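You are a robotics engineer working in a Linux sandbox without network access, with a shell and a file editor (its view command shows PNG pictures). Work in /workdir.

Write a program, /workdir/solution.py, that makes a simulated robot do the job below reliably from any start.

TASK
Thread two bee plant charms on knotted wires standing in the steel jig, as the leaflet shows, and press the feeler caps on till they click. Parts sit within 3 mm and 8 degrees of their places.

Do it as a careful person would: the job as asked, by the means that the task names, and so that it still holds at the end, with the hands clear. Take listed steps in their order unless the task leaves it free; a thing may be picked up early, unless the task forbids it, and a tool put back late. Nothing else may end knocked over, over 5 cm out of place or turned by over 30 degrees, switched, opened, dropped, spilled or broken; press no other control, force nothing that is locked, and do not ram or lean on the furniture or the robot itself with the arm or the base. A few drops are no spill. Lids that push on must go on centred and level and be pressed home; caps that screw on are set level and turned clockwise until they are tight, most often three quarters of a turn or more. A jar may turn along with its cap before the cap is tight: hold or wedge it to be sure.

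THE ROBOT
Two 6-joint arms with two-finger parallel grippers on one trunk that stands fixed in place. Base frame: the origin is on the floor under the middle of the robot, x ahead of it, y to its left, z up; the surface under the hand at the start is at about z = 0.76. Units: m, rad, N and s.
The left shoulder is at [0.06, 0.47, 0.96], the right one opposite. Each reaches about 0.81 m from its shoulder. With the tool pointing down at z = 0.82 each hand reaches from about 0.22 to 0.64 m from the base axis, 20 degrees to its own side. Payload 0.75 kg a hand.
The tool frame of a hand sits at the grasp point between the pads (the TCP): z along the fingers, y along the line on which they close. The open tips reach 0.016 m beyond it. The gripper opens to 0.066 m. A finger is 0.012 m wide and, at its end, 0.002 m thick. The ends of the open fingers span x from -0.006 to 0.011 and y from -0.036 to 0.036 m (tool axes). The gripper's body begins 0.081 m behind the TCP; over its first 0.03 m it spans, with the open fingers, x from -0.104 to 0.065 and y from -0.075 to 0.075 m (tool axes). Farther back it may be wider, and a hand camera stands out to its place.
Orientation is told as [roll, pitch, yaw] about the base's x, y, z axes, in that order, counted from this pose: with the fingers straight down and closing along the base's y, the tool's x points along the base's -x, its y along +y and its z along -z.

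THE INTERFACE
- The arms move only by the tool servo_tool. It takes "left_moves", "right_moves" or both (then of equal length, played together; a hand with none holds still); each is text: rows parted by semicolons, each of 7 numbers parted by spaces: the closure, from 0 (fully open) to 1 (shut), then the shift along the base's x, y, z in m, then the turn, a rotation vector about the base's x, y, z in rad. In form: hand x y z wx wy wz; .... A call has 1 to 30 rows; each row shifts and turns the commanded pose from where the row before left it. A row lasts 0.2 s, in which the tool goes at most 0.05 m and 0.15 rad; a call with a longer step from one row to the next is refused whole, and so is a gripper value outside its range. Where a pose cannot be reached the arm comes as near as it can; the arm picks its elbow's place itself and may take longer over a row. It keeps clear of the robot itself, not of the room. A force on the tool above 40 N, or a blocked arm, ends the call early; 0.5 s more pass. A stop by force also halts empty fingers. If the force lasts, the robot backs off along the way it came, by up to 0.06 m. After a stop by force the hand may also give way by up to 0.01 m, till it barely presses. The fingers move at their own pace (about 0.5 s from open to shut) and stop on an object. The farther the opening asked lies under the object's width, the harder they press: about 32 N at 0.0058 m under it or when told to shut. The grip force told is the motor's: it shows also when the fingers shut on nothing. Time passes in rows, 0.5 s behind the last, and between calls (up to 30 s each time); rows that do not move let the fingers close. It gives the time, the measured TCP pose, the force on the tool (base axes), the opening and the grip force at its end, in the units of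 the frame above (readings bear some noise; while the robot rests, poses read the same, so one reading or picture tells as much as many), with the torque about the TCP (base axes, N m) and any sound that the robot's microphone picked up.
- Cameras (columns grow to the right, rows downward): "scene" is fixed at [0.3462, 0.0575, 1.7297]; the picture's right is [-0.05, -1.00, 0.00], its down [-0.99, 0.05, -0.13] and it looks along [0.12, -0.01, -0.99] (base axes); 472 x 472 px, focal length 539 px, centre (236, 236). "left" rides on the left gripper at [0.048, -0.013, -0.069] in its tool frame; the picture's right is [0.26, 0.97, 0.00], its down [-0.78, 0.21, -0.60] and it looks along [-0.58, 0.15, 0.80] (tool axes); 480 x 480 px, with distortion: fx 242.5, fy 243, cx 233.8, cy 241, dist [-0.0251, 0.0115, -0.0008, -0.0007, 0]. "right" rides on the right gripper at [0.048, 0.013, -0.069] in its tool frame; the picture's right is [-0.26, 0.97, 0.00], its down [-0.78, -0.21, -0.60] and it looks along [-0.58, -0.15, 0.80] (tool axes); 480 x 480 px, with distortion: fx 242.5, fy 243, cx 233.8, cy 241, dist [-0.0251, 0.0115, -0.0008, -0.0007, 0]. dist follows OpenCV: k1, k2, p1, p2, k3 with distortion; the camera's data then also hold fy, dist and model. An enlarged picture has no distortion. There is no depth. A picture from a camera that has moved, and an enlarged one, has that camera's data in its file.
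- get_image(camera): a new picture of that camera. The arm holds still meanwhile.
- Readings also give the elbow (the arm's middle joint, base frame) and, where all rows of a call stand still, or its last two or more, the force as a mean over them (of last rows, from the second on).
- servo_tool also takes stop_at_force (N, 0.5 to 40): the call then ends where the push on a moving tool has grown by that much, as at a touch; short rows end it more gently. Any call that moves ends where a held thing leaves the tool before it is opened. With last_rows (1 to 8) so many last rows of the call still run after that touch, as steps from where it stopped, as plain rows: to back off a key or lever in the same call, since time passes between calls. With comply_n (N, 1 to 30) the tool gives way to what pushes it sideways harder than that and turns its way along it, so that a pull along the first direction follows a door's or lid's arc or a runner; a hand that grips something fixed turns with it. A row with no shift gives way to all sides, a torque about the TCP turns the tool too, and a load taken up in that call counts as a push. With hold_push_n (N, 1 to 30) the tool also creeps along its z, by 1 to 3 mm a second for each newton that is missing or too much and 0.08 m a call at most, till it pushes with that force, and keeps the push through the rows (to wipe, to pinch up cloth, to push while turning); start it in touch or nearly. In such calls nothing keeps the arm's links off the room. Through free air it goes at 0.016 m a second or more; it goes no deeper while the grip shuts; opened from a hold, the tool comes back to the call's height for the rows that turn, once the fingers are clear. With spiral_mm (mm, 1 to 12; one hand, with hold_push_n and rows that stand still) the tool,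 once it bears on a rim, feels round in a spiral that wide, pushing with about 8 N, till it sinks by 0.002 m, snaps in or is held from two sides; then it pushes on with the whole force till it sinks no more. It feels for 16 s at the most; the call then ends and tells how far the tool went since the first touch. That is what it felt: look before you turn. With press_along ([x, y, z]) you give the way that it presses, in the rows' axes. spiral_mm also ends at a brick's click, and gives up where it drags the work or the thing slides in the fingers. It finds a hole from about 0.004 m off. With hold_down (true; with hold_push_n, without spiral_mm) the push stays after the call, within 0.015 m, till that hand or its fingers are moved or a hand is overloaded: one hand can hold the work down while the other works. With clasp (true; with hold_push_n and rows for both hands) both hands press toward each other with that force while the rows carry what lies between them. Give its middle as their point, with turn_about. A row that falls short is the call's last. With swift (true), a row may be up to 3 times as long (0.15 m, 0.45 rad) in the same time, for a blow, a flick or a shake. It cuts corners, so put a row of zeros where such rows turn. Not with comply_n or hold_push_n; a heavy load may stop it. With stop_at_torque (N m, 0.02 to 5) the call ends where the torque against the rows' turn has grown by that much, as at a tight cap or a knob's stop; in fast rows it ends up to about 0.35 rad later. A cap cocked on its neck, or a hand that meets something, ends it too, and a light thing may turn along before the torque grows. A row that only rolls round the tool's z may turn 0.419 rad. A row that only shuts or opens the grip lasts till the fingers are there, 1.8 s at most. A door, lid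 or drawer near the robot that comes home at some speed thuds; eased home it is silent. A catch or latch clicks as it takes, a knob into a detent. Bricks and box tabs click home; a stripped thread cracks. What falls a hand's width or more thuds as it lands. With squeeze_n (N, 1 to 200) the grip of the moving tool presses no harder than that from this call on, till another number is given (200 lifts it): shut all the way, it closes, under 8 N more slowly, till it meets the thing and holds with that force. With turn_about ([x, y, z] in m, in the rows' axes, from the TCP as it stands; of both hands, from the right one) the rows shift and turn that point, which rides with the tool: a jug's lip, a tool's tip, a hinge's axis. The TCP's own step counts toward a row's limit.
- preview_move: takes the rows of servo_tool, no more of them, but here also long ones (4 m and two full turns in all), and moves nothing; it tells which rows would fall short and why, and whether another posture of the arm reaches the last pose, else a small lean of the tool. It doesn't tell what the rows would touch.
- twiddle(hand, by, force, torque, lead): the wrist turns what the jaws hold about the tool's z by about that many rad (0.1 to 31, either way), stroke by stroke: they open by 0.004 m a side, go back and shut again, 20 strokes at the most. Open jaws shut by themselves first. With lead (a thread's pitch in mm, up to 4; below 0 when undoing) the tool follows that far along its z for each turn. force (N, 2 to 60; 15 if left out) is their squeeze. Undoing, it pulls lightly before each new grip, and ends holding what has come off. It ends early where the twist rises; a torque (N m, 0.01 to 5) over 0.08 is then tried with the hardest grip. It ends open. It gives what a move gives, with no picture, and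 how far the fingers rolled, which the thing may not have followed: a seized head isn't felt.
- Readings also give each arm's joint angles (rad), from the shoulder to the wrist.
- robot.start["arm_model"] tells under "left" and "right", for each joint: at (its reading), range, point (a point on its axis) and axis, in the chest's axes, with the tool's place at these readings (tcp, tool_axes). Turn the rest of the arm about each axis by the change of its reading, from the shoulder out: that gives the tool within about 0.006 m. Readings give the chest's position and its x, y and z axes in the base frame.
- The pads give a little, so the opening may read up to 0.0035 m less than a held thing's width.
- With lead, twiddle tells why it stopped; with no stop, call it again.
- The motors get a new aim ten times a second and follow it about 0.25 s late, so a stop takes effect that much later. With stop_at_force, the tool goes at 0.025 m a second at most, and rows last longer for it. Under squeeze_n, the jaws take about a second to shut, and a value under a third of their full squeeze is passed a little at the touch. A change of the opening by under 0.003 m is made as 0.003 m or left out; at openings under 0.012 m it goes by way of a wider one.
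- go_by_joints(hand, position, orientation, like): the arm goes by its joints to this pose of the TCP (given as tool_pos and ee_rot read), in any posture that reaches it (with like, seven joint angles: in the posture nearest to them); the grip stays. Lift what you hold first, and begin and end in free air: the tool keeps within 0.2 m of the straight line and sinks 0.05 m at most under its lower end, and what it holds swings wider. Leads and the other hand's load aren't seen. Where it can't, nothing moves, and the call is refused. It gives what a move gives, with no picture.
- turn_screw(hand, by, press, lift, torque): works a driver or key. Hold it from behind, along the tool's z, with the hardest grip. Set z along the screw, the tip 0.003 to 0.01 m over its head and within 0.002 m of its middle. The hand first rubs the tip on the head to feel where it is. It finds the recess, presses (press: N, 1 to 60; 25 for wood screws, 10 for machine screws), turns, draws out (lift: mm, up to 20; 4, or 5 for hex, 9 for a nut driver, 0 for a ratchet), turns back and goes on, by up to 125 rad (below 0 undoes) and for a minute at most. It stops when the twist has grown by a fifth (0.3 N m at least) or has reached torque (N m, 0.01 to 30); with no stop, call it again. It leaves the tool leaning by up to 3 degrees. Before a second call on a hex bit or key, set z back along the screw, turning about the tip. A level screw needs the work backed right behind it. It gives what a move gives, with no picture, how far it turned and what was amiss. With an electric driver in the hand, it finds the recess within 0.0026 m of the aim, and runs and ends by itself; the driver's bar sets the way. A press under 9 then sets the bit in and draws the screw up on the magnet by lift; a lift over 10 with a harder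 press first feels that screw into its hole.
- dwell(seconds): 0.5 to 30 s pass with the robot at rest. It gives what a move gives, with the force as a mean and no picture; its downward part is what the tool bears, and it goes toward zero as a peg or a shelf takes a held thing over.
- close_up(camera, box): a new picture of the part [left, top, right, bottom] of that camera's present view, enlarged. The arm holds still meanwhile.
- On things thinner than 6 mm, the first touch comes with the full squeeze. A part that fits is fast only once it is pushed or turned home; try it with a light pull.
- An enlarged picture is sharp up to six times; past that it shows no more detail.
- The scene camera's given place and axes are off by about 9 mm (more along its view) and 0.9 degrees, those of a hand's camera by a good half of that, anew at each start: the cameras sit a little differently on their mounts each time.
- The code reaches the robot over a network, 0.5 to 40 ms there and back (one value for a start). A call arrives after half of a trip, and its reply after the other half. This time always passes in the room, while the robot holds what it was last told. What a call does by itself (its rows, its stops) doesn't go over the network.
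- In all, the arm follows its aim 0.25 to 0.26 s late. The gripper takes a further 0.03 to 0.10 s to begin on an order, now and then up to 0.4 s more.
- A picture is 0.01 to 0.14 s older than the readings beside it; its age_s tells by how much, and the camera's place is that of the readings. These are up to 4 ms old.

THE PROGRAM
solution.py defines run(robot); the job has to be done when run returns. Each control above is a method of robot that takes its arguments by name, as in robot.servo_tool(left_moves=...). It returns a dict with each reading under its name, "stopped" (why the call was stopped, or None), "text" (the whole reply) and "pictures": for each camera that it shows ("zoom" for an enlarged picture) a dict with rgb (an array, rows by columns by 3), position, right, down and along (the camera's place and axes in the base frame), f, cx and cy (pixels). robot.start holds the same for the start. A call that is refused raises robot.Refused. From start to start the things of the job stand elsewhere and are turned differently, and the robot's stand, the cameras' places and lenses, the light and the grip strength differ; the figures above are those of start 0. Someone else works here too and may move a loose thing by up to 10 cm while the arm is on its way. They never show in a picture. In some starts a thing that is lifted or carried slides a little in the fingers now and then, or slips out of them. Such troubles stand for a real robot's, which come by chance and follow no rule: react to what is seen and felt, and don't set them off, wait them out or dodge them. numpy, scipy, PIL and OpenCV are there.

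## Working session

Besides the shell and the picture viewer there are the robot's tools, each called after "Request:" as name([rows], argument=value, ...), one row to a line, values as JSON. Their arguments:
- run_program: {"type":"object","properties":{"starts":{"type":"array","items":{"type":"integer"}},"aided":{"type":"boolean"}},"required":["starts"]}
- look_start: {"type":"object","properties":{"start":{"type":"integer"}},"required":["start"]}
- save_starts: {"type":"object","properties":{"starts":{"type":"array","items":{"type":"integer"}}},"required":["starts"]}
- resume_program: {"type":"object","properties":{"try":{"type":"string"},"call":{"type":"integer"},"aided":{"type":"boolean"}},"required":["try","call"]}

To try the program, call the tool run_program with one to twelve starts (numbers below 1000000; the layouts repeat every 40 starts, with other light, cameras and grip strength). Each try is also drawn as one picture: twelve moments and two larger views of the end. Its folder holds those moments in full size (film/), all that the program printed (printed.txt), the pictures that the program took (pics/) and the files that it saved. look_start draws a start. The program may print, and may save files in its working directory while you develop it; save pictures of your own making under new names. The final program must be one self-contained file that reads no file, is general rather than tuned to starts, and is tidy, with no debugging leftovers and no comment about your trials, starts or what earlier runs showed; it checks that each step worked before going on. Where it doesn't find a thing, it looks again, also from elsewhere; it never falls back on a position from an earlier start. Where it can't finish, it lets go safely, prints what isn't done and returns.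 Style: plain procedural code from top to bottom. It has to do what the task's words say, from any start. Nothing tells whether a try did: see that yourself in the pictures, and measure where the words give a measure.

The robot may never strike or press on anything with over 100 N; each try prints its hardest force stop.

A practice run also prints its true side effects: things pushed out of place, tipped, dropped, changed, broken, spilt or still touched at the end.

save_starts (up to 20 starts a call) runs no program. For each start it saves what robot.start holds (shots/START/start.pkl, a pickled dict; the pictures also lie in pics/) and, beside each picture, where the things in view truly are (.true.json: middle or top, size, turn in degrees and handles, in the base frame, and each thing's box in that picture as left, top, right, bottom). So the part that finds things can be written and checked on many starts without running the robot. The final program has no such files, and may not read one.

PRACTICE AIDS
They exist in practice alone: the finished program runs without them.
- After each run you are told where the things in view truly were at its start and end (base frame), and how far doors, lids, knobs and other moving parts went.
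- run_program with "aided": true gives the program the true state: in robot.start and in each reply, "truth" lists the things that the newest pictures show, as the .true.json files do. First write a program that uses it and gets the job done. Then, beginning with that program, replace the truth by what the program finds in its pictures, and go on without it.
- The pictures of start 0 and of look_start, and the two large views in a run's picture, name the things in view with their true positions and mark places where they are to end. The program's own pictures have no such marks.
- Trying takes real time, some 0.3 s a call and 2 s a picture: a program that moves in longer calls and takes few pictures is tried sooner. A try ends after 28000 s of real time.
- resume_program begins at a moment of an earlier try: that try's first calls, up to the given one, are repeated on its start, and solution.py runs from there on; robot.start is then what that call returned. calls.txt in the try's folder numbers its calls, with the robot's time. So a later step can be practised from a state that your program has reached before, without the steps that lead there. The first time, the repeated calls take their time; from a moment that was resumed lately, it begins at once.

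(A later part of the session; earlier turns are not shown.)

Request:
run_program(starts=[0,1,2,6,7,8,9,11,12,16,18])

```text
start 0: the program ran to its end; ended at 820 s after 284 calls; force stops 0; side effects: none; picture: runs/028_start0/film.png
truly, at the start (base frame, m): knotted twin wire middle [0.548, 0.146, 0.832], turned -90.0 degrees; tail bead middle [0.445, 0.155, 0.78], turned -90.0 degrees; striped body bead middle [0.553, -0.17, 0.771], turned -106.0 degrees; collar bead middle [0.445, 0.205, 0.779], turned -90.0 degrees; eyelet with wings middle [0.421, -0.001, 0.778], turned -169.0 degrees; eyed head bead middle [0.355, 0.081, 0.766], turned -43.0 degrees; knotted twin wire middle [0.548, -0.046, 0.832], turned -90.0 degrees; tail bead middle [0.445, -0.055, 0.78], turned -90.0 degrees; striped body bead middle [0.493, 0.274, 0.771], turned 19.0 degrees; collar bead middle [0.445, -0.105, 0.779], turned -90.0 degrees; eyelet with wings middle [0.59, 0.099, 0.766], turned -70.0 degrees; eyed head bead middle [0.367, 0.092, 0.766], turned 104.0 degrees; feeler cap middle [0.349, 0.015, 0.764], turned 159.0 degrees; feeler cap middle [0.372, -0.019, 0.764], turned -105.0 degrees; threading jig middle [0.505, 0.05, 0.784], turned -90.0 degrees; pin board middle [0.495, 0.05, 0.777], turned -90.0 degrees
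truly, at the end (base frame, m): knotted twin wire middle [0.523, 0.152, 0.832], turned -86.0 degrees; tail bead middle [0.42, 0.155, 0.78], turned -86.0 degrees; striped body bead middle [0.553, -0.17, 0.771], turned -106.0 degrees; collar bead middle [0.417, 0.204, 0.779], turned -86.0 degrees; eyelet with wings middle [0.406, -0.002, 0.778], turned -165.0 degrees; eyed head bead middle [0.355, 0.081, 0.766], turned -43.0 degrees; tail bead middle [0.434, -0.055, 0.78], turned -86.0 degrees; striped body bead middle [0.493, 0.274, 0.771], turned 19.0 degrees; collar bead middle [0.438, -0.105, 0.779], turned -86.0 degrees; eyelet with wings middle [0.573, 0.11, 0.765], turned -62.0 degrees; eyed head bead middle [0.367, 0.092, 0.766], turned 104.0 degrees; feeler cap middle [0.349, 0.015, 0.764], turned 159.0 degrees; feeler cap middle [0.372, -0.019, 0.764], turned -105.0 degrees; vise jaw middle [0.329, 0.57, 0.824], slid to 0.01 (shut 0.0, open 0.03); vise crank middle [0.278, 0.57, 0.792], turned to 900.0 degrees (shut 0.0, open 2690.0); wire bending jig middle [0.53, 0.59, 0.794], turned -80.0 degrees
truly, parts that move: vise jaw slides from 0 (shut) to 30 (open) mm: 10 at the start, 10 to 10 on the way, 10 at the end; vise crank turns from 0 (shut) to 2690 (open) degrees: 900 at the start, 900 to 900 on the way, 900 at the end; pliers handle turns from 0 (shut) to 34 (open) degrees: 0 at the start, 0 to 0 on the way, 0 at the end; tool drawer slides from 0 (shut) to 320 (open) mm: 0 at the start, 0 to 0 on the way, 0 at the end

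start 1: the program ran to its end; ended at 498 s after 187 calls; force stops 0; side effects: none; picture: runs/028_start1/film.png
truly, at the start (base frame, m): knotted twin wire middle [0.548, 0.046, 0.832], turned -90.0 degrees; tail bead middle [0.445, 0.055, 0.78], turned -90.0 degrees; striped body bead middle [0.355, 0.088, 0.771], turned 71.0 degrees; collar bead middle [0.445, 0.105, 0.779], turned -90.0 degrees; eyelet with wings middle [0.4, 0.162, 0.769], turned 57.0 degrees; eyed head bead middle [0.351, -0.035, 0.766], turned 99.0 degrees; knotted twin wire middle [0.548, -0.146, 0.832], turned -90.0 degrees; tail bead middle [0.445, -0.155, 0.78], turned -90.0 degrees; striped body bead middle [0.516, 0.171, 0.771], turned 59.0 degrees; collar bead middle [0.445, -0.205, 0.779], turned -90.0 degrees; eyelet with wings middle [0.379, -0.152, 0.769], turned -9.0 degrees; eyed head bead middle [0.475, 0.118, 0.776], turned 64.0 degrees; feeler cap middle [0.394, -0.084, 0.764], turned -19.0 degrees; feeler cap middle [0.588, 0.085, 0.766], turned -169.0 degrees; threading jig middle [0.505, -0.05, 0.784], turned -90.0 degrees; pin board middle [0.495, -0.05, 0.777], turned -90.0 degrees
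truly, at the end (base frame, m): knotted twin wire middle [0.528, 0.022, 0.832], turned -88.0 degrees; tail bead middle [0.425, 0.029, 0.78], turned -88.0 degrees; striped body bead middle [0.355, 0.088, 0.771], turned 71.0 degrees; collar bead middle [0.424, 0.079, 0.779], turned -88.0 degrees; eyelet with wings middle [0.4, 0.162, 0.769], turned 57.0 degrees; eyed head bead middle [0.351, -0.035, 0.766], turned 99.0 degrees; knotted twin wire middle [0.534, -0.169, 0.832], turned -88.0 degrees; tail bead middle [0.432, -0.181, 0.78], turned -88.0 degrees; striped body bead middle [0.516, 0.171, 0.771], turned 59.0 degrees; collar bead middle [0.434, -0.231, 0.779], turned -88.0 degrees; eyelet with wings middle [0.372, -0.163, 0.764], turned -29.0 degrees; eyed head bead middle [0.453, 0.092, 0.776], turned 66.0 degrees; feeler cap middle [0.385, -0.09, 0.764], turned -24.0 degrees; feeler cap middle [0.584, 0.087, 0.764], turned -175.0 degrees; vise jaw middle [0.329, 0.47, 0.824], slid to 0.01 (shut 0.0, open 0.03); vise crank middle [0.278, 0.47, 0.792], turned to 900.0 degrees (shut 0.0, open 2690.0)
truly, parts that move: vise jaw slides from 0 (shut) to 30 (open) mm: 10 at the start, 10 to 10 on the way, 10 at the end; vise crank turns from 0 (shut) to 2690 (open) degrees: 900 at the start, 900 to 900 on the way, 900 at the end; tool drawer slides from 0 (shut) to 320 (open) mm: 0 at the start, 0 to 0 on the way, 0 at the end

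start 2: the program ran to its end; ended at 638 s after 225 calls; force stops 0; side effects: none; picture: runs/028_start2/film.png
truly, at the start (base frame, m): knotted twin wire middle [0.548, 0.046, 0.832], turned -90.0 degrees; tail bead middle [0.445, 0.055, 0.78], turned -90.0 degrees; striped body bead middle [0.589, -0.18, 0.771], turned 64.0 degrees; collar bead middle [0.445, 0.105, 0.779], turned -90.0 degrees; eyelet with wings middle [0.363, -0.071, 0.769], turned 65.0 degrees; eyed head bead middle [0.35, -0.021, 0.766], turned 126.0 degrees; knotted twin wire middle [0.548, -0.146, 0.832], turned -90.0 degrees; tail bead middle [0.445, -0.155, 0.78], turned -90.0 degrees; striped body bead middle [0.385, 0.134, 0.771], turned 68.0 degrees; collar bead middle [0.445, -0.205, 0.779], turned -90.0 degrees; eyelet with wings middle [0.398, -0.064, 0.764], turned -100.0 degrees; eyed head bead middle [0.392, 0.026, 0.766], turned 145.0 degrees; feeler cap middle [0.378, -0.169, 0.764], turned -67.0 degrees; feeler cap middle [0.372, 0.075, 0.764], turned 50.0 degrees; threading jig middle [0.505, -0.05, 0.784], turned -90.0 degrees; pin board middle [0.495, -0.05, 0.777], turned -90.0 degrees
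truly, at the end (base frame, m): knotted twin wire middle [0.567, 0.04, 0.832], turned -87.0 degrees; tail bead middle [0.462, 0.044, 0.78], turned -87.0 degrees; collar bead middle [0.459, 0.093, 0.779], turned -87.0 degrees; eyelet with wings middle [0.363, -0.071, 0.769], turned 65.0 degrees; eyed head bead middle [0.35, -0.021, 0.766], turned 126.0 degrees; tail bead middle [0.474, -0.166, 0.78], turned -87.0 degrees; striped body bead middle [0.385, 0.134, 0.771], turned 68.0 degrees; eyelet with wings middle [0.4, -0.064, 0.764], turned -98.0 degrees; eyed head bead middle [0.392, 0.026, 0.766], turned 145.0 degrees; feeler cap middle [0.378, -0.169, 0.764], turned -67.0 degrees; feeler cap middle [0.372, 0.075, 0.764], turned 50.0 degrees; wire bending jig middle [0.53, 0.49, 0.794], turned -80.0 degrees; pair of wings middle [0.636, 0.224, 0.765], turned -87.0 degrees; wing dish middle [0.655, 0.225, 0.771], turned -90.0 degrees; pair of wings middle [0.655, 0.227, 0.765], turned -94.0 degrees
truly, parts that move: vise jaw slides from 0 (shut) to 30 (open) mm: 10 at the start, 10 to 10 on the way, 10 at the end

start 6: the program ran to its end; ended at 1259 s after 523 calls; force stops 0; side effects: none; picture: runs/028_start6/film.png
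truly, at the start (base frame, m): knotted twin wire middle [0.548, 0.046, 0.832], turned -90.0 degrees; tail bead middle [0.445, 0.055, 0.78], turned -90.0 degrees; striped body bead middle [0.384, -0.235, 0.771], turned 18.0 degrees; collar bead middle [0.445, 0.105, 0.779], turned -90.0 degrees; eyelet with wings middle [0.591, 0.084, 0.764], turned -87.0 degrees; eyed head bead middle [0.44, -0.098, 0.776], turned 66.0 degrees; knotted twin wire middle [0.548, -0.146, 0.832], turned -90.0 degrees; tail bead middle [0.445, -0.155, 0.78], turned -90.0 degrees; striped body bead middle [0.411, -0.188, 0.78], turned 70.0 degrees; collar bead middle [0.445, -0.205, 0.779], turned -90.0 degrees; eyelet with wings middle [0.4, -0.025, 0.765], turned -76.0 degrees; eyed head bead middle [0.364, -0.053, 0.766], turned 142.0 degrees; feeler cap middle [0.569, 0.185, 0.764], turned 144.0 degrees; feeler cap middle [0.571, -0.098, 0.774], turned -142.0 degrees; threading jig middle [0.505, -0.05, 0.784], turned -90.0 degrees; pin board middle [0.495, -0.05, 0.777], turned -90.0 degrees
truly, at the end (base frame, m): tail bead middle [0.426, 0.065, 0.78], turned -88.0 degrees; striped body bead middle [0.384, -0.235, 0.771], turned 18.0 degrees; collar bead middle [0.424, 0.115, 0.779], turned -88.0 degrees; eyelet with wings middle [0.611, 0.091, 0.764], turned -93.0 degrees; eyed head bead middle [0.428, -0.089, 0.776], turned 69.0 degrees; knotted twin wire middle [0.537, -0.13, 0.832], turned -88.0 degrees; striped body bead middle [0.403, -0.181, 0.78], turned 72.0 degrees; collar bead middle [0.437, -0.195, 0.779], turned -87.0 degrees; eyelet with wings middle [0.422, -0.306, 0.764], turned -87.0 degrees; eyed head bead middle [0.364, -0.053, 0.766], turned 142.0 degrees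; feeler cap middle [0.571, 0.195, 0.764], turned 134.0 degrees; feeler cap middle [0.561, -0.083, 0.775], turned -137.0 degrees; vise jaw middle [0.329, 0.47, 0.824], slid to 0.01 (shut 0.0, open 0.03); vise crank middle [0.278, 0.47, 0.792], turned to 900.0 degrees (shut 0.0, open 2690.0); pair of wings middle [0.636, 0.224, 0.765], turned -87.0 degrees; wing dish middle [0.655, 0.225, 0.771], turned -90.0 degrees
truly, parts that move: vise jaw slides from 0 (shut) to 30 (open) mm: 10 at the start, 10 to 10 on the way, 10 at the end; vise crank turns from 0 (shut) to 2690 (open) degrees: 900 at the start, 900 to 900 on the way, 900 at the end

start 7: the program ran to its end; ended at 827 s after 330 calls; force stops 0; side effects: none; picture: runs/028_start7/film.png
truly, at the start (base frame, m): knotted twin wire middle [0.548, 0.146, 0.832], turned -90.0 degrees; tail bead middle [0.445, 0.155, 0.78], turned -90.0 degrees; striped body bead middle [0.384, 0.166, 0.771], turned 18.0 degrees; collar bead middle [0.445, 0.205, 0.779], turned -90.0 degrees; eyelet with wings middle [0.367, 0.256, 0.769], turned 53.0 degrees; eyed head bead middle [0.358, 0.022, 0.766], turned 98.0 degrees; knotted twin wire middle [0.548, -0.046, 0.832], turned -90.0 degrees; tail bead middle [0.445, -0.055, 0.78], turned -90.0 degrees; striped body bead middle [0.56, 0.082, 0.781], turned 64.0 degrees; collar bead middle [0.445, -0.105, 0.779], turned -90.0 degrees; eyelet with wings middle [0.591, -0.109, 0.766], turned -49.0 degrees; eyed head bead middle [0.39, 0.102, 0.766], turned -56.0 degrees; feeler cap middle [0.404, -0.036, 0.767], turned 38.0 degrees; feeler cap middle [0.358, 0.063, 0.764], turned 147.0 degrees; threading jig middle [0.505, 0.05, 0.784],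 turned -90.0 degrees; pin board middle [0.495, 0.05, 0.777], turned -90.0 degrees
truly, at the end (base frame, m): tail bead middle [0.431, 0.166, 0.78], turned -94.0 degrees; striped body bead middle [0.384, 0.166, 0.771], turned 18.0 degrees; collar bead middle [0.434, 0.216, 0.779], turned -94.0 degrees; eyelet with wings middle [0.367, 0.256, 0.769], turned 53.0 degrees; eyed head bead middle [0.358, 0.022, 0.766], turned 98.0 degrees; tail bead middle [0.416, -0.043, 0.78], turned -94.0 degrees; striped body bead middle [0.54, 0.086, 0.781], turned 60.0 degrees; collar bead middle [0.413, -0.093, 0.779], turned -94.0 degrees; eyelet with wings middle [0.429, -0.207, 0.764], turned -94.0 degrees; eyed head bead middle [0.384, 0.106, 0.766], turned -30.0 degrees; feeler cap middle [0.369, -0.041, 0.764], turned -174.0 degrees; feeler cap middle [0.358, 0.063, 0.764], turned 147.0 degrees; vise jaw middle [0.329, 0.57, 0.824], slid to 0.01 (shut 0.0, open 0.03); vise crank middle [0.278, 0.57, 0.792], turned to 900.0 degrees (shut 0.0, open 2690.0); wire bending jig middle [0.53, 0.59, 0.794], turned -80.0 degrees; pair of wings middle [0.636, 0.324, 0.765], turned -87.0 degrees
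truly, parts that move: vise jaw slides from 0 (shut) to 30 (open) mm: 10 at the start, 10 to 10 on the way, 10 at the end; vise crank turns from 0 (shut) to 2690 (open) degrees: 900 at the start, 900 to 900 on the way, 900 at the end; pliers handle turns from 0 (shut) to 34 (open) degrees: 0 at the start, 0 to 0 on the way, 0 at the end

start 8: the program ran to its end; ended at 8023 s after 2785 calls; force stops 0; side effects: bee head1 on the floor; picture: runs/028_start8/film.png
truly, at the start (base frame, m): knotted twin wire middle [0.548, 0.046, 0.832], turned -90.0 degrees; tail bead middle [0.445, 0.055, 0.78], turned -90.0 degrees; striped body bead middle [0.593, 0.014, 0.767], turned 70.0 degrees; collar bead middle [0.445, 0.105, 0.779], turned -90.0 degrees; eyelet with wings middle [0.416, 0.182, 0.769], turned -46.0 degrees; eyed head bead middle [0.38, 0.11, 0.766], turned 65.0 degrees; knotted twin wire middle [0.548, -0.146, 0.832], turned -90.0 degrees; tail bead middle [0.445, -0.155, 0.78], turned -90.0 degrees; striped body bead middle [0.479, -0.195, 0.781], turned 132.0 degrees; collar bead middle [0.445, -0.205, 0.779], turned -90.0 degrees; eyelet with wings middle [0.426, -0.04, 0.779], turned -155.0 degrees; eyed head bead middle [0.347, -0.132, 0.766], turned 80.0 degrees; feeler cap middle [0.354, 0.061, 0.764], turned 153.0 degrees; feeler cap middle [0.376, -0.09, 0.764], turned 80.0 degrees; threading jig middle [0.505, -0.05, 0.784], turned -90.0 degrees; pin board middle [0.495, -0.05, 0.777], turned -90.0 degrees
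truly, at the end (base frame, m): knotted twin wire middle [0.492, -0.061, 0.834], turned -51.0 degrees; tail bead middle [0.442, 0.023, 0.78], turned -94.0 degrees; striped body bead middle [0.646, -0.031, 0.767], turned 150.0 degrees; collar bead middle [0.445, 0.073, 0.779], turned -94.0 degrees; eyelet with wings middle [0.416, 0.182, 0.769], turned -46.0 degrees; eyed head bead middle [0.38, 0.11, 0.766], turned 65.0 degrees; knotted twin wire middle [0.537, -0.183, 0.832], turned -111.0 degrees; tail bead middle [0.43, -0.188, 0.78], turned -9.0 degrees; striped body bead middle [0.466, -0.202, 0.777], turned 33.0 degrees; eyelet with wings middle [0.405, -0.067, 0.773], turned -177.0 degrees; eyed head bead middle [0.258, -0.277, 0.006], turned 95.0 degrees; feeler cap middle [0.354, 0.061, 0.764], turned 153.0 degrees; feeler cap middle [0.327, -0.083, 0.758], turned 90.0 degrees; vise jaw middle [0.329, 0.47, 0.824], slid to 0.01 (shut 0.0, open 0.03); vise crank middle [0.278, 0.47, 0.792], turned to 900.0 degrees (shut 0.0, open 2690.0); wire bending jig middle [0.53, 0.49, 0.794], turned -80.0 degrees
truly, parts that move: vise jaw slides from 0 (shut) to 30 (open) mm: 10 at the start, 10 to 10 on the way, 10 at the end; vise crank turns from 0 (shut) to 2690 (open) degrees: 900 at the start, 900 to 900 on the way, 900 at the end; tool drawer slides from 0 (shut) to 320 (open) mm: 0 at the start, 0 to 0 on the way, 0 at the end; pliers handle turns from 0 (shut) to 34 (open) degrees: 0 at the start, 0 to 0 on the way, 0 at the end; pliers handle turns from 0 (shut) to 23 (open) degrees: 22.6 at the start, 22.6 to 22.6 on the way, 22.6 at the end

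start 9: the program ran to its end; ended at 612 s after 260 calls; force stops 0; side effects: none; picture: runs/028_start9/film.png
truly, at the start (base frame, m): knotted twin wire middle [0.548, 0.146, 0.832], turned -90.0 degrees; tail bead middle [0.445, 0.155, 0.78], turned -90.0 degrees; striped body bead middle [0.356, 0.057, 0.771], turned 178.0 degrees; collar bead middle [0.445, 0.205, 0.779], turned -90.0 degrees; eyelet with wings middle [0.495, 0.242, 0.774], turned -98.0 degrees; eyed head bead middle [0.563, 0.036, 0.776], turned 29.0 degrees; knotted twin wire middle [0.548, -0.046, 0.832], turned -90.0 degrees; tail bead middle [0.445, -0.055, 0.78], turned -90.0 degrees; striped body bead middle [0.564, -0.162, 0.771], turned 100.0 degrees; collar bead middle [0.445, -0.105, 0.779], turned -90.0 degrees; eyelet with wings middle [0.561, 0.219, 0.774], turned -40.0 degrees; eyed head bead middle [0.462, -0.196, 0.766], turned -151.0 degrees; feeler cap middle [0.365, -0.076, 0.764], turned -59.0 degrees; feeler cap middle [0.59, -0.104, 0.767], turned -5.0 degrees; threading jig middle [0.505, 0.05, 0.784], turned -90.0 degrees; pin board middle [0.495, 0.05, 0.777], turned -90.0 degrees
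truly, at the end (base frame, m): knotted twin wire middle [0.537, 0.167, 0.832], turned -92.0 degrees; tail bead middle [0.434, 0.18, 0.78], turned -92.0 degrees; striped body bead middle [0.356, 0.057, 0.771], turned 178.0 degrees; collar bead middle [0.436, 0.23, 0.779], turned -92.0 degrees; eyelet with wings middle [0.487, 0.265, 0.774], turned -100.0 degrees; eyed head bead middle [0.427, 0.304, 0.766], turned 129.0 degrees; knotted twin wire middle [0.531, -0.026, 0.832], turned -92.0 degrees; tail bead middle [0.426, -0.03, 0.78], turned -92.0 degrees; striped body bead middle [0.564, -0.162, 0.771], turned 100.0 degrees; collar bead middle [0.424, -0.08, 0.779], turned -92.0 degrees; eyelet with wings middle [0.552, 0.239, 0.774], turned -42.0 degrees; eyed head bead middle [0.462, -0.196, 0.766], turned -151.0 degrees; feeler cap middle [0.365, -0.076, 0.764], turned -59.0 degrees; feeler cap middle [0.59, -0.104, 0.767], turned -5.0 degrees; pair of wings middle [0.636, 0.324, 0.765], turned -87.0 degrees; threading jig middle [0.49, 0.073, 0.784], turned -92.0 degrees
truly, parts that move: vise jaw slides from 0 (shut) to 30 (open) mm: 10 at the start, 10 to 10 on the way, 10 at the end; pliers handle turns from 0 (shut) to 34 (open) degrees: 0 at the start, 0 to 0 on the way, 0 at the end; tool drawer slides from 0 (shut) to 320 (open) mm: 0 at the start, 0 to 0 on the way, 0 at the end

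start 11: the program ran to its end; ended at 2736 s after 1147 calls; force stops 0; side effects: none; picture: runs/028_start11/film.png
truly, at the start (base frame, m): knotted twin wire middle [0.548, 0.146, 0.832], turned -90.0 degrees; tail bead middle [0.445, 0.155, 0.78], turned -90.0 degrees; striped body bead middle [0.534, 0.24, 0.781], turned 106.0 degrees; collar bead middle [0.445, 0.205, 0.779], turned -90.0 degrees; eyelet with wings middle [0.419, 0.141, 0.779], turned -95.0 degrees; eyed head bead middle [0.62, -0.159, 0.766], turned -131.0 degrees; knotted twin wire middle [0.548, -0.046, 0.832], turned -90.0 degrees; tail bead middle [0.445, -0.055, 0.78], turned -90.0 degrees; striped body bead middle [0.591, 0.186, 0.767], turned -97.0 degrees; collar bead middle [0.445, -0.105, 0.779], turned -90.0 degrees; eyelet with wings middle [0.571, 0.027, 0.778], turned -109.0 degrees; eyed head bead middle [0.52, -0.178, 0.766], turned -84.0 degrees; feeler cap middle [0.405, -0.015, 0.767], turned 47.0 degrees; feeler cap middle [0.418, -0.188, 0.764], turned -108.0 degrees; threading jig middle [0.505, 0.05, 0.784], turned -90.0 degrees; pin board middle [0.495, 0.05, 0.777], turned -90.0 degrees
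truly, at the end (base frame, m): knotted twin wire middle [0.575, 0.09, 0.767], turned 35.0 degrees; tail bead middle [0.417, 0.16, 0.78], turned -83.0 degrees; striped body bead middle [0.499, 0.255, 0.781], turned 113.0 degrees; collar bead middle [0.412, 0.209, 0.779], turned -83.0 degrees; eyelet with wings middle [0.395, 0.142, 0.779], turned -89.0 degrees; eyed head bead middle [0.62, -0.159, 0.766], turned -131.0 degrees; knotted twin wire middle [0.497, 0.026, 0.834], turned -61.0 degrees; tail bead middle [0.442, -0.049, 0.78], turned -83.0 degrees; striped body bead middle [0.599, 0.182, 0.767], turned -67.0 degrees; eyelet with wings middle [0.423, 0.09, 0.779], turned 12.0 degrees; eyed head bead middle [0.523, -0.188, 0.766], turned -110.0 degrees; feeler cap middle [0.387, -0.012, 0.767], turned 48.0 degrees; feeler cap middle [0.418, -0.188, 0.764], turned -108.0 degrees; vise jaw middle [0.329, 0.57, 0.824], slid to 0.01 (shut 0.0, open 0.03); vise crank middle [0.278, 0.57, 0.792], turned to 900.0 degrees (shut 0.0, open 2690.0); wire bending jig middle [0.53, 0.59, 0.794], turned -80.0 degrees
truly, parts that move: vise jaw slides from 0 (shut) to 30 (open) mm: 10 at the start, 10 to 10 on the way, 10 at the end; vise crank turns from 0 (shut) to 2690 (open) degrees: 900 at the start, 900 to 900 on the way, 900 at the end; pliers handle turns from 0 (shut) to 34 (open) degrees: 0 at the start, 0 to 0 on the way, 0 at the end; pliers handle turns from 0 (shut) to 23 (open) degrees: 22.6 at the start, 22.6 to 22.6 on the way, 22.6 at the end; tool drawer slides from 0 (shut) to 320 (open) mm: 0 at the start, 0 to 0 on the way, 0 at the end

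start 12: the program ran to its end; ended at 864 s after 371 calls; force stops 0; side effects: none; picture: runs/028_start12/film.png
truly, at the start (base frame, m): knotted twin wire middle [0.548, 0.046, 0.832], turned -90.0 degrees; tail bead middle [0.445, 0.055, 0.78], turned -90.0 degrees; striped body bead middle [0.561, 0.094, 0.781], turned 120.0 degrees; collar bead middle [0.445, 0.105, 0.779], turned -90.0 degrees; eyelet with wings middle [0.572, -0.024, 0.778], turned 143.0 degrees; eyed head bead middle [0.421, -0.039, 0.776], turned 9.0 degrees; knotted twin wire middle [0.548, -0.146, 0.832], turned -90.0 degrees; tail bead middle [0.445, -0.155, 0.78], turned -90.0 degrees; striped body bead middle [0.515, 0.121, 0.781], turned 36.0 degrees; collar bead middle [0.445, -0.205, 0.779], turned -90.0 degrees; eyelet with wings middle [0.486, -0.28, 0.764], turned -130.0 degrees; eyed head bead middle [0.375, -0.108, 0.766], turned -145.0 degrees; feeler cap middle [0.401, 0.157, 0.764], turned -168.0 degrees; feeler cap middle [0.425, -0.288, 0.764], turned 70.0 degrees; threading jig middle [0.505, -0.05, 0.784], turned -90.0 degrees; pin board middle [0.495, -0.05, 0.777], turned -90.0 degrees
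truly, at the end (base frame, m): knotted twin wire middle [0.536, 0.033, 0.832], turned -89.0 degrees; tail bead middle [0.434, 0.041, 0.78], turned -89.0 degrees; striped body bead middle [0.549, 0.083, 0.781], turned 121.0 degrees; collar bead middle [0.433, 0.091, 0.779], turned -89.0 degrees; eyelet with wings middle [0.405, -0.349, 0.764], turned 91.0 degrees; eyed head bead middle [0.412, -0.053, 0.776], turned 10.0 degrees; knotted twin wire middle [0.541, -0.158, 0.832], turned -89.0 degrees; tail bead middle [0.438, -0.169, 0.78], turned -89.0 degrees; striped body bead middle [0.502, 0.109, 0.781], turned 37.0 degrees; collar bead middle [0.439, -0.219, 0.779], turned -89.0 degrees; eyelet with wings middle [0.483, -0.284, 0.764], turned -136.0 degrees; eyed head bead middle [0.375, -0.108, 0.766], turned -145.0 degrees; feeler cap middle [0.401, 0.157, 0.764], turned -169.0 degrees; feeler cap middle [0.425, -0.288, 0.764], turned 70.0 degrees; vise jaw middle [0.329, 0.47, 0.824], slid to 0.01 (shut 0.0, open 0.03); vise crank middle [0.278, 0.47, 0.792], turned to 900.0 degrees (shut 0.0, open 2690.0)
truly, parts that move: vise jaw slides from 0 (shut) to 30 (open) mm: 10 at the start, 10 to 10 on the way, 10 at the end; vise crank turns from 0 (shut) to 2690 (open) degrees: 900 at the start, 900 to 900 on the way, 900 at the end; tool drawer slides from 0 (shut) to 320 (open) mm: 0 at the start, 0 to 0 on the way, 0 at the end

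start 16: the program ran to its end; ended at 1587 s after 859 calls; force stops 0; side effects: none; picture: runs/028_start16/film.png
truly, at the start (base frame, m): knotted twin wire middle [0.548, 0.046, 0.832], turned -90.0 degrees; tail bead middle [0.445, 0.055, 0.78], turned -90.0 degrees; striped body bead middle [0.384, 0.142, 0.771], turned 160.0 degrees; collar bead middle [0.445, 0.105, 0.779], turned -90.0 degrees; eyelet with wings middle [0.369, -0.091, 0.769], turned -109.0 degrees; eyed head bead middle [0.349, -0.214, 0.766], turned 147.0 degrees; knotted twin wire middle [0.548, -0.146, 0.832], turned -90.0 degrees; tail bead middle [0.445, -0.155, 0.78], turned -90.0 degrees; striped body bead middle [0.383, 0.1, 0.771], turned -10.0 degrees; collar bead middle [0.445, -0.205, 0.779], turned -90.0 degrees; eyelet with wings middle [0.591, -0.088, 0.765], turned -77.0 degrees; eyed head bead middle [0.45, -0.04, 0.776], turned 124.0 degrees; feeler cap middle [0.574, 0.169, 0.764], turned -45.0 degrees; feeler cap middle [0.381, 0.055, 0.764], turned -158.0 degrees; threading jig middle [0.505, -0.05, 0.784], turned -90.0 degrees; pin board middle [0.495, -0.05, 0.777], turned -90.0 degrees
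truly, at the end (base frame, m): knotted twin wire middle [0.522, 0.059, 0.832], turned -95.0 degrees; tail bead middle [0.422, 0.078, 0.78], turned -95.0 degrees; striped body bead middle [0.384, 0.142, 0.771], turned 160.0 degrees; collar bead middle [0.426, 0.128, 0.779], turned -95.0 degrees; eyelet with wings middle [0.431, -0.305, 0.764], turned 85.0 degrees; eyed head bead middle [0.349, -0.214, 0.766], turned 147.0 degrees; tail bead middle [0.403, -0.132, 0.78], turned -95.0 degrees; striped body bead middle [0.381, 0.101, 0.771], turned -5.0 degrees; collar bead middle [0.398, -0.182, 0.779], turned -95.0 degrees; eyelet with wings middle [0.583, -0.083, 0.764], turned -54.0 degrees; eyed head bead middle [0.419, -0.017, 0.776], turned 119.0 degrees; feeler cap middle [0.574, 0.169, 0.764], turned -45.0 degrees; feeler cap middle [0.374, 0.06, 0.764], turned -151.0 degrees; vise jaw middle [0.329, 0.47, 0.824], slid to 0.01 (shut 0.0, open 0.03); vise crank middle [0.278, 0.47, 0.792], turned to 900.0 degrees (shut 0.0, open 2690.0); wire bending jig middle [0.53, 0.49, 0.794], turned -80.0 degrees
truly, parts that move: vise jaw slides from 0 (shut) to 30 (open) mm: 10 at the start, 10 to 10 on the way, 10 at the end; vise crank turns from 0 (shut) to 2690 (open) degrees: 900 at the start, 900 to 900 on the way, 900 at the end; pliers handle turns from 0 (shut) to 23 (open) degrees: 22.6 at the start, 22.6 to 22.6 on the way, 22.6 at the end

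start 18: the program ran to its end; ended at 591 s after 218 calls; force stops 0; side effects: none; picture: runs/028_start18/film.png
truly, at the start (base frame, m): knotted twin wire middle [0.548, 0.046, 0.832], turned -90.0 degrees; tail bead middle [0.445, 0.055, 0.78], turned -90.0 degrees; striped body bead middle [0.579, -0.178, 0.78], turned -162.0 degrees; collar bead middle [0.445, 0.105, 0.779], turned -90.0 degrees; eyelet with wings middle [0.354, -0.074, 0.769], turned -120.0 degrees; eyed head bead middle [0.433, -0.026, 0.776], turned 12.0 degrees; knotted twin wire middle [0.548, -0.146, 0.832], turned -90.0 degrees; tail bead middle [0.445, -0.155, 0.78], turned -90.0 degrees; striped body bead middle [0.603, -0.238, 0.767], turned 95.0 degrees; collar bead middle [0.445, -0.205, 0.779], turned -90.0 degrees; eyelet with wings middle [0.478, -0.286, 0.769], turned 158.0 degrees; eyed head bead middle [0.371, -0.248, 0.766], turned -62.0 degrees; feeler cap middle [0.481, 0.089, 0.774], turned -151.0 degrees; feeler cap middle [0.586, 0.075, 0.767], turned -52.0 degrees; threading jig middle [0.505, -0.05, 0.784], turned -90.0 degrees; pin board middle [0.495, -0.05, 0.777], turned -90.0 degrees
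truly, at the end (base frame, m): knotted twin wire middle [0.521, 0.043, 0.832], turned -86.0 degrees; tail bead middle [0.416, 0.046, 0.78], turned -86.0 degrees; striped body bead middle [0.566, -0.177, 0.78], turned -158.0 degrees; collar bead middle [0.413, 0.096, 0.779], turned -86.0 degrees; eyelet with wings middle [0.354, -0.074, 0.769], turned -120.0 degrees; eyed head bead middle [0.41, -0.036, 0.776], turned 16.0 degrees; knotted twin wire middle [0.534, -0.146, 0.832], turned -86.0 degrees; tail bead middle [0.431, -0.164, 0.78], turned -86.0 degrees; striped body bead middle [0.646, -0.27, 0.767], turned 87.0 degrees; eyelet with wings middle [0.478, -0.286, 0.769], turned 158.0 degrees; eyed head bead middle [0.371, -0.248, 0.766], turned -62.0 degrees; feeler cap middle [0.45, 0.082, 0.774], turned -148.0 degrees; feeler cap middle [0.586, 0.075, 0.767], turned -52.0 degrees; vise jaw middle [0.329, 0.47, 0.824], slid to 0.01 (shut 0.0, open 0.03); vise crank middle [0.278, 0.47, 0.792], turned to 900.0 degrees (shut 0.0, open 2690.0); wire bending jig middle [0.53, 0.49, 0.794], turned -80.0 degrees
truly, parts that move: vise jaw slides from 0 (shut) to 30 (open) mm: 10 at the start, 10 to 10 on the way, 10 at the end; vise crank turns from 0 (shut) to 2690 (open) degrees: 900 at the start, 900 to 900 on the way, 900 at the end; pliers handle turns from 0 (shut) to 34 (open) degrees: 0 at the start, 0 to 0 on the way, 0 at the end
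```

```bash
cd /workdir; cat dev/L.sh; for s in 0 1 2; do echo "=== $s"; grep -E "HEMMED|slides|SLIDE|block|drag|provisional|slid|calibrated|END|=====|grasp|push|lay down|Trace" runs/028_start$s/log.txt | cut -c1-190 | head -70; done
```

```text
#!/bin/bash
# L.sh run start [v0 v1] : brief log ; F=1 for full
f=/workdir/runs/$(printf %03d $1)_start$2/log.txt
pat="glide\|KEYS\|^[a-z]"
[ -z "$F" ] && pat="$pat\|refit\|aligned\|kept\|withdraw\|  wire \|  jig \|options\|   press\|candidate\|direct\|at grip\|eyes\|  home\|  shut"
grep -v "$pat" $f | awk -v a=${3:-0} -v b=${4:-9999} '{v=substr($2,2)+0; if (v>=a && v<=b) print}' | sed 's/  */ /g; s/\[ /[/g; s/ \]/]/g' | cut -c1-${W:-150}
=== 0
  41.6 v8 calibrated left 8 [3.4 1.5 1.2 0.9 1.2 1.8 1.9 1.3] [  5.   0.   6. -48.   1. -54.] [-13.85  -3.86   1.57   8.11  -2.41   0.65]
  85.5 v16 calibrated right 8 [1.2 1.4 0.6 0.6 1.7 1.9 1.  1.2] [  1.  -1.  -1. -13. -10. -43.] [11.17 -9.43 -0.84  0.34 -4.2   3.87]
 404.8 v51 ===== wire 0
 404.8 v51 HEMMED wings [92.96 48.39  8.18] yaw 179.1 tilt 107.6 inf
 404.8 v51 slides wings [7.5 7.5 9.3 9.5 9.3 1.3 0.5 1.7 9.6 9.9]
 404.8 v51 SLIDE [-28.   0.   0.] left 0.1 [54. 89. 24.] tool z [ 0.   -0.64 -0.77] x [-0.    0.77 -0.64]
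 451.3 v51   block [52.06 90.66 21.76] 21.8
 451.3 v51    drag [-28.   0.   0.] 89.6 [-0.8, 0.4, 3.7] [0.21, 0.05, -0.03] 21.8
 452.9 v51    drag [-27.98  -0.17   0.08] 90.0 [7.3, -3.1, 4.4] [0.12, 0.39, -0.33] 22.0
 454.4 v51    drag [-27.21  -0.51   0.22] 90.3 [12.8, -6.2, 2.1] [0.03, 0.33, -0.28] 22.0
 455.9 v51    drag [-24.55  -1.76   0.15] 90.7 [13.9, -6.4, 1.7] [0.02, 0.19, -0.13] 22.0
 457.4 v51    drag [-21.32  -3.07   0.14] 91.3 [13.9, -6.6, 0.4] [-0.05, 0.11, 0.04] 22.0
 458.9 v51    drag [-18.74  -4.07   0.1 ] 91.6 [13.5, -5.5, 2.0] [-0.08, 0.19, -0.04] 22.0
 460.5 v51    drag [-16.33  -5.02   0.2 ] 92.0 [13.9, -5.3, 1.3] [0.04, 0.31, -0.14] 22.0
 462.0 v51    drag [-13.72  -5.89   0.04] 92.4 [15.6, -5.0, 1.0] [-0.02, 0.22, -0.01] 21.8
 463.5 v51    drag [-11.96  -6.63   0.09] 92.6 [13.0, -4.6, 1.0] [-0.18, 0.12, 0.1] 21.8
 465.1 v51    drag [-9.21 -7.46 -0.04] 93.0 [13.4, -2.9, 1.0] [-0.12, 0.29, 0.09] 21.8
 466.6 v51    drag [-8.29 -7.64  0.06] 93.1 [14.5, -1.9, 1.1] [0.01, 0.32, -0.07] 21.8
 468.1 v51    drag [-7.04 -7.94 -0.1 ] 93.4 [14.9, -2.8, 0.5] [0.07, 0.35, -0.11] 22.0
 469.6 v51    drag [-6.72 -7.93 -0.04] 93.5 [13.7, -0.3, 2.0] [-0.02, 0.4, -0.16] 22.0
 471.1 v51    drag [-6.31 -7.82  0.04] 93.5 [14.5, 1.3, 1.8] [0.02, 0.42, -0.24] 22.0
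 472.7 v51    drag [-6.08 -7.74 -0.09] 93.6 [11.8, 2.1, 2.8] [-0.07, 0.33, -0.15] 22.0
 474.2 v51    drag [-5.72 -7.59  0.01] 93.8 [14.4, 2.7, 2.4] [-0.05, 0.37, -0.21] 22.0
 475.7 v51    drag [-5.67 -7.52 -0.  ] 94.0 [12.7, 4.6, 4.1] [0.03, 0.35, -0.25] 22.0
 477.3 v51    drag [-5.44 -7.31  0.08] 94.2 [14.0, 4.0, 1.4] [0.03, 0.35, -0.27] 22.0
 478.8 v51    drag [-5.3  -7.12  0.05] 94.3 [11.7, 6.6, 3.6] [-0.01, 0.32, -0.26] 22.0
 480.3 v51    drag [-5.38 -6.9  -0.11] 94.4 [12.1, 7.0, 4.4] [0.06, 0.29, -0.3] 22.0
 481.8 v51    drag [-5.14 -6.74 -0.13] 94.6 [13.6, 8.3, 3.1] [0.0, 0.29, -0.3] 22.0
 483.4 v51    drag [-5.01 -6.67 -0.07] 94.8 [11.3, 9.9, 5.1] [0.04, 0.3, -0.31] 22.0
 484.9 v51    drag [-5.02 -6.33 -0.19] 95.0 [10.9, 10.6, 4.6] [0.01, 0.24, -0.35] 22.2
 486.4 v51    drag [-4.55 -6.27 -0.25] 95.2 [11.9, 10.9, 4.3] [0.03, 0.24, -0.29] 22.2
 487.9 v51 STOPPED left stopped in row 5 (left hand): the arm was blocked; the commanded pose is now the measured one
 487.9 v51 KEYS {'stopped in row 5 (left hand)': 'the arm was blocked; the commanded pose is now the measured one', 'stops so far': 1}
 488.8 v51   provisional [-11.4   0.7  -0. ] yaw 6.9 tilt 0.0
 540.5 v59 calibrated left 8 [1.3 1.6 2.3 1.7 1.5 1.8 1.7 2.9] [-16.  -2.  11. -48.  -1. -53.] [ 0.08  0.71  0.92 -0.05  0.06 -0.12]
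 584.1 v67 calibrated right 8 [0.7 2.1 1.7 1.7 1.6 1.9 1.9 4.2] [ 18.  -6.   3. -14. -12. -44.] [ 0.27  0.48  0.11 -0.07  0.01  0.  ]
 584.1 v67   slid [-18.51   3.97  -0.  ] yaw 4.0 tilt 0.0 []
 789.5 v90 END head [-118.71   35.84    6.29] yaw 43.8 tilt 0.3 0.2
 789.5 v90 END body [ 32.04 218.48  12.13] yaw -5.0 tilt 0.6 0.0
 789.5 v90 END cap [-132.11  -35.7     6.43] yaw -115.6 tilt 105.4 0.2
 789.5 v90 END body [  61.69 -228.62   11.95] yaw -0.8 tilt 0.2 0.0
 789.5 v90 END cap [-104.28  -66.94    5.68] yaw -17.9 tilt 105.3 0.5
 789.5 v90 END wings [-73.17 -51.59  15.56] yaw 100.6 tilt 3.1 0.8
 789.5 v90 END head [-105.92   45.95    5.95] yaw -169.8 tilt 0.3 0.3
 789.5 v90 END wings [97.78 47.19  8.11] yaw 179.5 tilt 104.0 2.2
=== 1
  41.0 v8 calibrated left 8 [1.4 1.6 1.6 1.6 1.6 2.8 2.7 0.6] [-10.  -0.   1.  83.  18. -56.] [ 1.69  0.    1.72  8.18 -0.38 -6.57]
  85.1 v16 calibrated right 8 [2.  2.5 1.2 1.5 0.7 3.1 2.3 1.5] [  2.  14.   2. -25.  30.   7.] [-5.88 -6.26 -1.29  5.89  2.84 -2.02]
 268.8 v33 ===== wire 0
 268.8 v33 HEMMED cap [ 94.65 128.63   6.34] yaw 4.0 tilt 86.7 inf
 268.8 v33 slides cap [7.  7.  8.8 9.3 9.1 2.3 1.9 1.6 8.2 8.9]
 268.8 v33 SLIDE [-19.8 -19.8   0. ] left 0.8 [48. 95. 24.] tool z [ 0.64  0.   -0.77] x [-0.77  0.   -0.64]
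 310.9 v33   block [48.25 95.58 23.16] 21.9
 310.9 v33    drag [-19.8 -19.8   0. ] -179.7 [-2.3, -0.8, 6.0] [-0.01, 0.14, 0.06] 21.9
 312.4 v33    drag [-19.8 -19.8   0. ] -179.7 [-2.7, 3.1, 5.1] [-0.24, 0.05, -0.15] 21.9
 313.9 v33    drag [-19.73 -19.68  -0.1 ] -179.7 [-0.4, 2.8, 4.6] [-0.34, 0.0, -0.27] 21.9
 315.4 v33    drag [-19.55 -19.68  -0.27] -179.5 [0.5, 4.3, 2.7] [-0.3, 0.08, -0.29] 21.9
 317.0 v33    drag [-19.39 -19.51  -0.2 ] -178.9 [-0.7, 6.7, 2.6] [-0.32, -0.05, -0.29] 22.1
 318.5 v33    drag [-19.45 -19.49  -0.27] -178.9 [1.9, 5.6, 2.1] [-0.38, -0.01, -0.28] 22.1
 320.0 v33    drag [-19.25 -19.39  -0.25] -178.8 [2.2, 5.0, 1.8] [-0.33, -0.01, -0.34] 22.1
 321.5 v33    drag [-19.08 -19.22  -0.32] -178.5 [0.6, 7.2, 1.9] [-0.39, -0.05, -0.35] 22.1
 323.1 v33    drag [-19.06 -19.08  -0.24] -178.5 [3.6, 5.4, 1.3] [-0.35, -0.02, -0.38] 22.1
 324.6 v33    drag [-18.88 -18.94  -0.28] -178.3 [1.4, 8.3, 2.2] [-0.32, -0.1, -0.37] 22.1
 326.1 v33    drag [-18.61 -18.94  -0.27] -178.2 [4.8, 7.8, 1.0] [-0.31, -0.03, -0.37] 22.1
 327.6 v33    drag [-18.55 -18.79  -0.25] -178.0 [1.9, 10.1, 2.6] [-0.32, -0.06, -0.4] 22.2
 329.1 v33    drag [-18.39 -18.59  -0.34] -177.8 [2.6, 10.3, 3.2] [-0.28, -0.07, -0.34] 22.2
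 330.7 v33    drag [-18.42 -18.44  -0.26] -177.7 [2.3, 11.1, 3.4] [-0.31, -0.16, -0.39] 22.2
 332.2 v33    drag [-18.26 -18.3   -0.21] -177.5 [2.5, 11.9, 3.3] [-0.26, -0.17, -0.36] 22.2
 333.7 v33    drag [-18.17 -18.08  -0.21] -177.4 [2.8, 12.0, 2.9] [-0.24, -0.17, -0.34] 22.2
 335.2 v33    drag [-18.07 -17.87  -0.29] -177.1 [2.6, 13.7, 3.7] [-0.23, -0.17, -0.41] 22.4
 336.8 v33    drag [-17.98 -17.81  -0.14] -177.0 [1.8, 14.0, 3.8] [-0.23, -0.14, -0.41] 22.599999999999998
 338.3 v33    drag [-18.01 -17.67  -0.36] -176.9 [3.2, 14.9, 4.0] [-0.24, -0.11, -0.41] 22.599999999999998
 339.8 v33    drag [-17.93 -17.42  -0.29] -176.7 [2.2, 15.8, 4.9] [-0.21, -0.14, -0.41] 22.599999999999998
 341.4 v33    drag [-17.96 -17.24  -0.22] -176.6 [3.0, 17.8, 4.7] [-0.19, -0.12, -0.4] 22.599999999999998
 342.9 v33    drag [-17.86 -17.04  -0.27] -176.4 [1.8, 17.9, 4.7] [-0.14, -0.13, -0.37] 22.700000000000003
 344.4 v33    drag [ 1.03  4.65 -0.22] -177.0 [-0.6, 15.2, 5.8] [-0.24, -0.09, -0.26] 22.2
 346.1 v33   provisional [-13.85 -27.02  -0.  ] yaw 4.2 tilt 0.0
 398.0 v41 calibrated left 8 [1.3 1.3 2.1 1.2 1.4 2.7 1.7 0.9] [-18.   1.   4.  84.  17. -52.] [ 0.48  0.37  1.7   0.05  0.13 -0.09]
 442.2 v49 calibrated right 8 [2.3 2.4 1.5 1.5 0.9 3.2 2.3 1.3] [ 16.  10.   6. -25.  28.   8.] [ 0.   -0.94 -0.91  0.01 -0.06  0.07]
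 442.2 v49   slid [-16.76 -24.59  -0.  ] yaw 1.8 tilt 0.0 [('cap', 12), ('wings', 22)]
 473.9 v53 END body [ 46.31 244.57  12.02] yaw 113.2 tilt 0.3 0.0
 473.9 v53 END head [-126.57   43.27    6.94] yaw -173.0 tilt 0.7 0.0
 473.9 v53 END cap [-91.95  -7.95   6.22] yaw 65.0 tilt 105.2 2.2
 473.9 v53 END body [-117.76  166.46   11.52] yaw -15.2 tilt 0.5 0.0
 473.9 v53 END cap [113.13 151.42   7.62] yaw 93.7 tilt 104.6 1.4
 473.9 v53 END wings [-112.23  -94.06    7.03] yaw 78.9 tilt 0.4 0.0
 473.9 v53 END wings [-70.38 239.15   6.73] yaw 145.2 tilt 0.1 0.1
 473.9 v53 END head [-19.71 168.36  17.04] yaw 155.4 tilt 0.5 0.0
=== 2
  41.5 v8 calibrated left 8 [1.2 1.4 0.7 1.  0.8 2.  1.7 1.3] [-11.  -8.  -2. -17.  33.   0.] [-0.99 -8.37  1.62  0.58 -2.44  1.82]
  86.3 v16 calibrated right 8 [1.  1.  0.6 0.5 0.8 2.3 1.1 1.3] [ 17.   4.   5. -42.  26. -79.] [ 5.97 -0.21 -1.93  0.81  2.54 -9.87]
 289.8 v36 ===== wire 0
 289.8 v36 HEMMED wings [-94.03 -14.79   6.22] yaw 164.0 tilt 110.5 4.238396697402615
 289.8 v36 slides wings [4.3 4.3 2.8 2.8 5.5 9.2 9.9 9.2 5.5 2.8]
 289.8 v36 SLIDE [28.  0.  0.] right 0.1 [ 48. -95.  24.] tool z [ 0.5   0.   -0.87] x [-0.87  0.   -0.5 ]
 335.7 v36   block [ 48.31 -95.22  24.16] 22.0
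 335.7 v36    drag [28.  0.  0.] 179.8 [-2.7, -2.4, 4.7] [0.12, 0.19, -0.02] 22.0
 337.3 v36    drag [27.91 -0.07 -0.03] 179.7 [-11.2, -8.2, 7.1] [0.26, -0.04, 0.08] 22.0
 338.8 v36    drag [25.88 -0.15  1.24] 179.7 [-14.2, -9.4, 8.1] [0.23, -0.02, 0.05] 22.0
 340.3 v36    drag [22.18 -0.75  2.02] -180.0 [-10.7, -7.2, 6.5] [0.08, 0.03, 0.06] 22.0
 341.9 v36    drag [19.87 -1.56  2.18] -179.5 [-13.7, -9.9, 6.6] [0.2, 0.0, 0.12] 22.0
 343.4 v36    drag [16.83 -2.16  2.28] -179.1 [-14.5, -8.8, 6.9] [0.2, -0.04, 0.2] 22.0
 344.9 v36    drag [14.43 -3.03  2.51] -178.9 [-14.3, -9.5, 7.1] [0.17, 0.04, 0.2] 22.0
 346.4 v36    drag [10.84 -4.1   2.67] -178.5 [-14.9, -9.1, 6.4] [0.21, -0.04, 0.22] 22.0
 348.0 v36    drag [ 9.05 -4.51  2.86] -178.3 [-15.2, -8.3, 4.9] [0.22, -0.03, 0.25] 22.0
 349.5 v36    drag [ 6.79 -4.98  2.68] -178.0 [-12.8, -6.5, 4.0] [0.18, -0.04, 0.26] 22.0
 351.0 v36    drag [ 5.17 -5.43  2.73] -177.8 [-13.3, -7.1, 2.9] [0.23, -0.03, 0.29] 22.0
 352.6 v36    drag [ 4.74 -5.39  2.62] -177.7 [-13.4, -5.9, 1.6] [0.16, 0.01, 0.19] 22.0
 354.1 v36    drag [ 4.46 -5.47  2.76] -177.6 [-10.9, -2.8, 1.1] [0.09, 0.05, 0.14] 22.0
 355.6 v36    drag [ 4.19 -5.49  2.7 ] -177.5 [-12.0, -2.2, -1.0] [0.16, 0.0, 0.16] 22.0
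 357.1 v36    drag [ 3.2  -5.48  2.67] -177.2 [-10.9, -1.7, -3.9] [0.18, 0.0, 0.1] 22.0
 358.7 v36    drag [ 2.91 -5.35  2.69] -177.1 [-8.6, 0.7, -3.0] [0.23, -0.03, 0.06] 22.0
 360.2 v36    drag [ 2.62 -5.28  2.59] -177.1 [-7.1, 1.9, -3.5] [0.06, 0.08, 0.09] 22.0
 361.8 v36    drag [ 2.44 -5.09  2.59] -177.0 [-6.5, 3.9, -3.5] [0.02, 0.06, 0.0] 22.0
 363.3 v36    drag [ 2.11 -5.05  2.59] -176.9 [-6.1, 5.9, -5.1] [0.11, -0.03, 0.02] 22.0
 364.8 v36    drag [-4.88  5.62  2.45] -177.0 [-1.4, 5.6, -7.4] [0.11, 0.02, 0.08] 22.0
 366.1 v36   provisional [27.79 -7.53 -0.  ] yaw 3.0 tilt 0.0
 422.2 v44 calibrated left 8 [0.9 1.1 0.7 0.6 0.7 2.3 1.1 1.5] [ -2. -11.  -3. -17.  35.   0.] [-0.15  0.08  0.6  -0.02  0.03 -0.01]
 467.7 v52 calibrated right 8 [1.2 1.3 0.8 0.7 1.  2.5 0.9 1.4] [  5.   5.   5. -42.  26. -77.] [-0.48  0.34 -1.32 -0.   -0.1  -0.11]
 467.7 v52   slid [22.68 -8.28 -0.  ] yaw 3.4 tilt 0.0 [('body', 28)]
 610.0 v67 END body [  91.61 -129.63   11.86] yaw -5.3 tilt 0.3 1.1
 610.0 v67 END head [-120.56   91.29    6.57] yaw -129.1 tilt 0.6 0.1
 610.0 v67 END head [-164.94   47.16    6.27] yaw 157.4 tilt 1.1 0.3
 610.0 v67 END cap [-142.4   146.18    6.52] yaw 137.7 tilt 105.0 0.1
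 610.0 v67 END body [-120.94  199.81   11.79] yaw -8.1 tilt 0.3 0.0
 610.0 v67 END cap [-139.51 -100.52    6.28] yaw -160.9 tilt 104.9 0.2
 610.0 v67 END wings [-154.88   -3.54    6.1 ] yaw 151.6 tilt 0.5 0.3
 610.0 v67 END wings [-113.83    0.74    5.1 ] yaw -99.6 tilt 90.3 0.8
```

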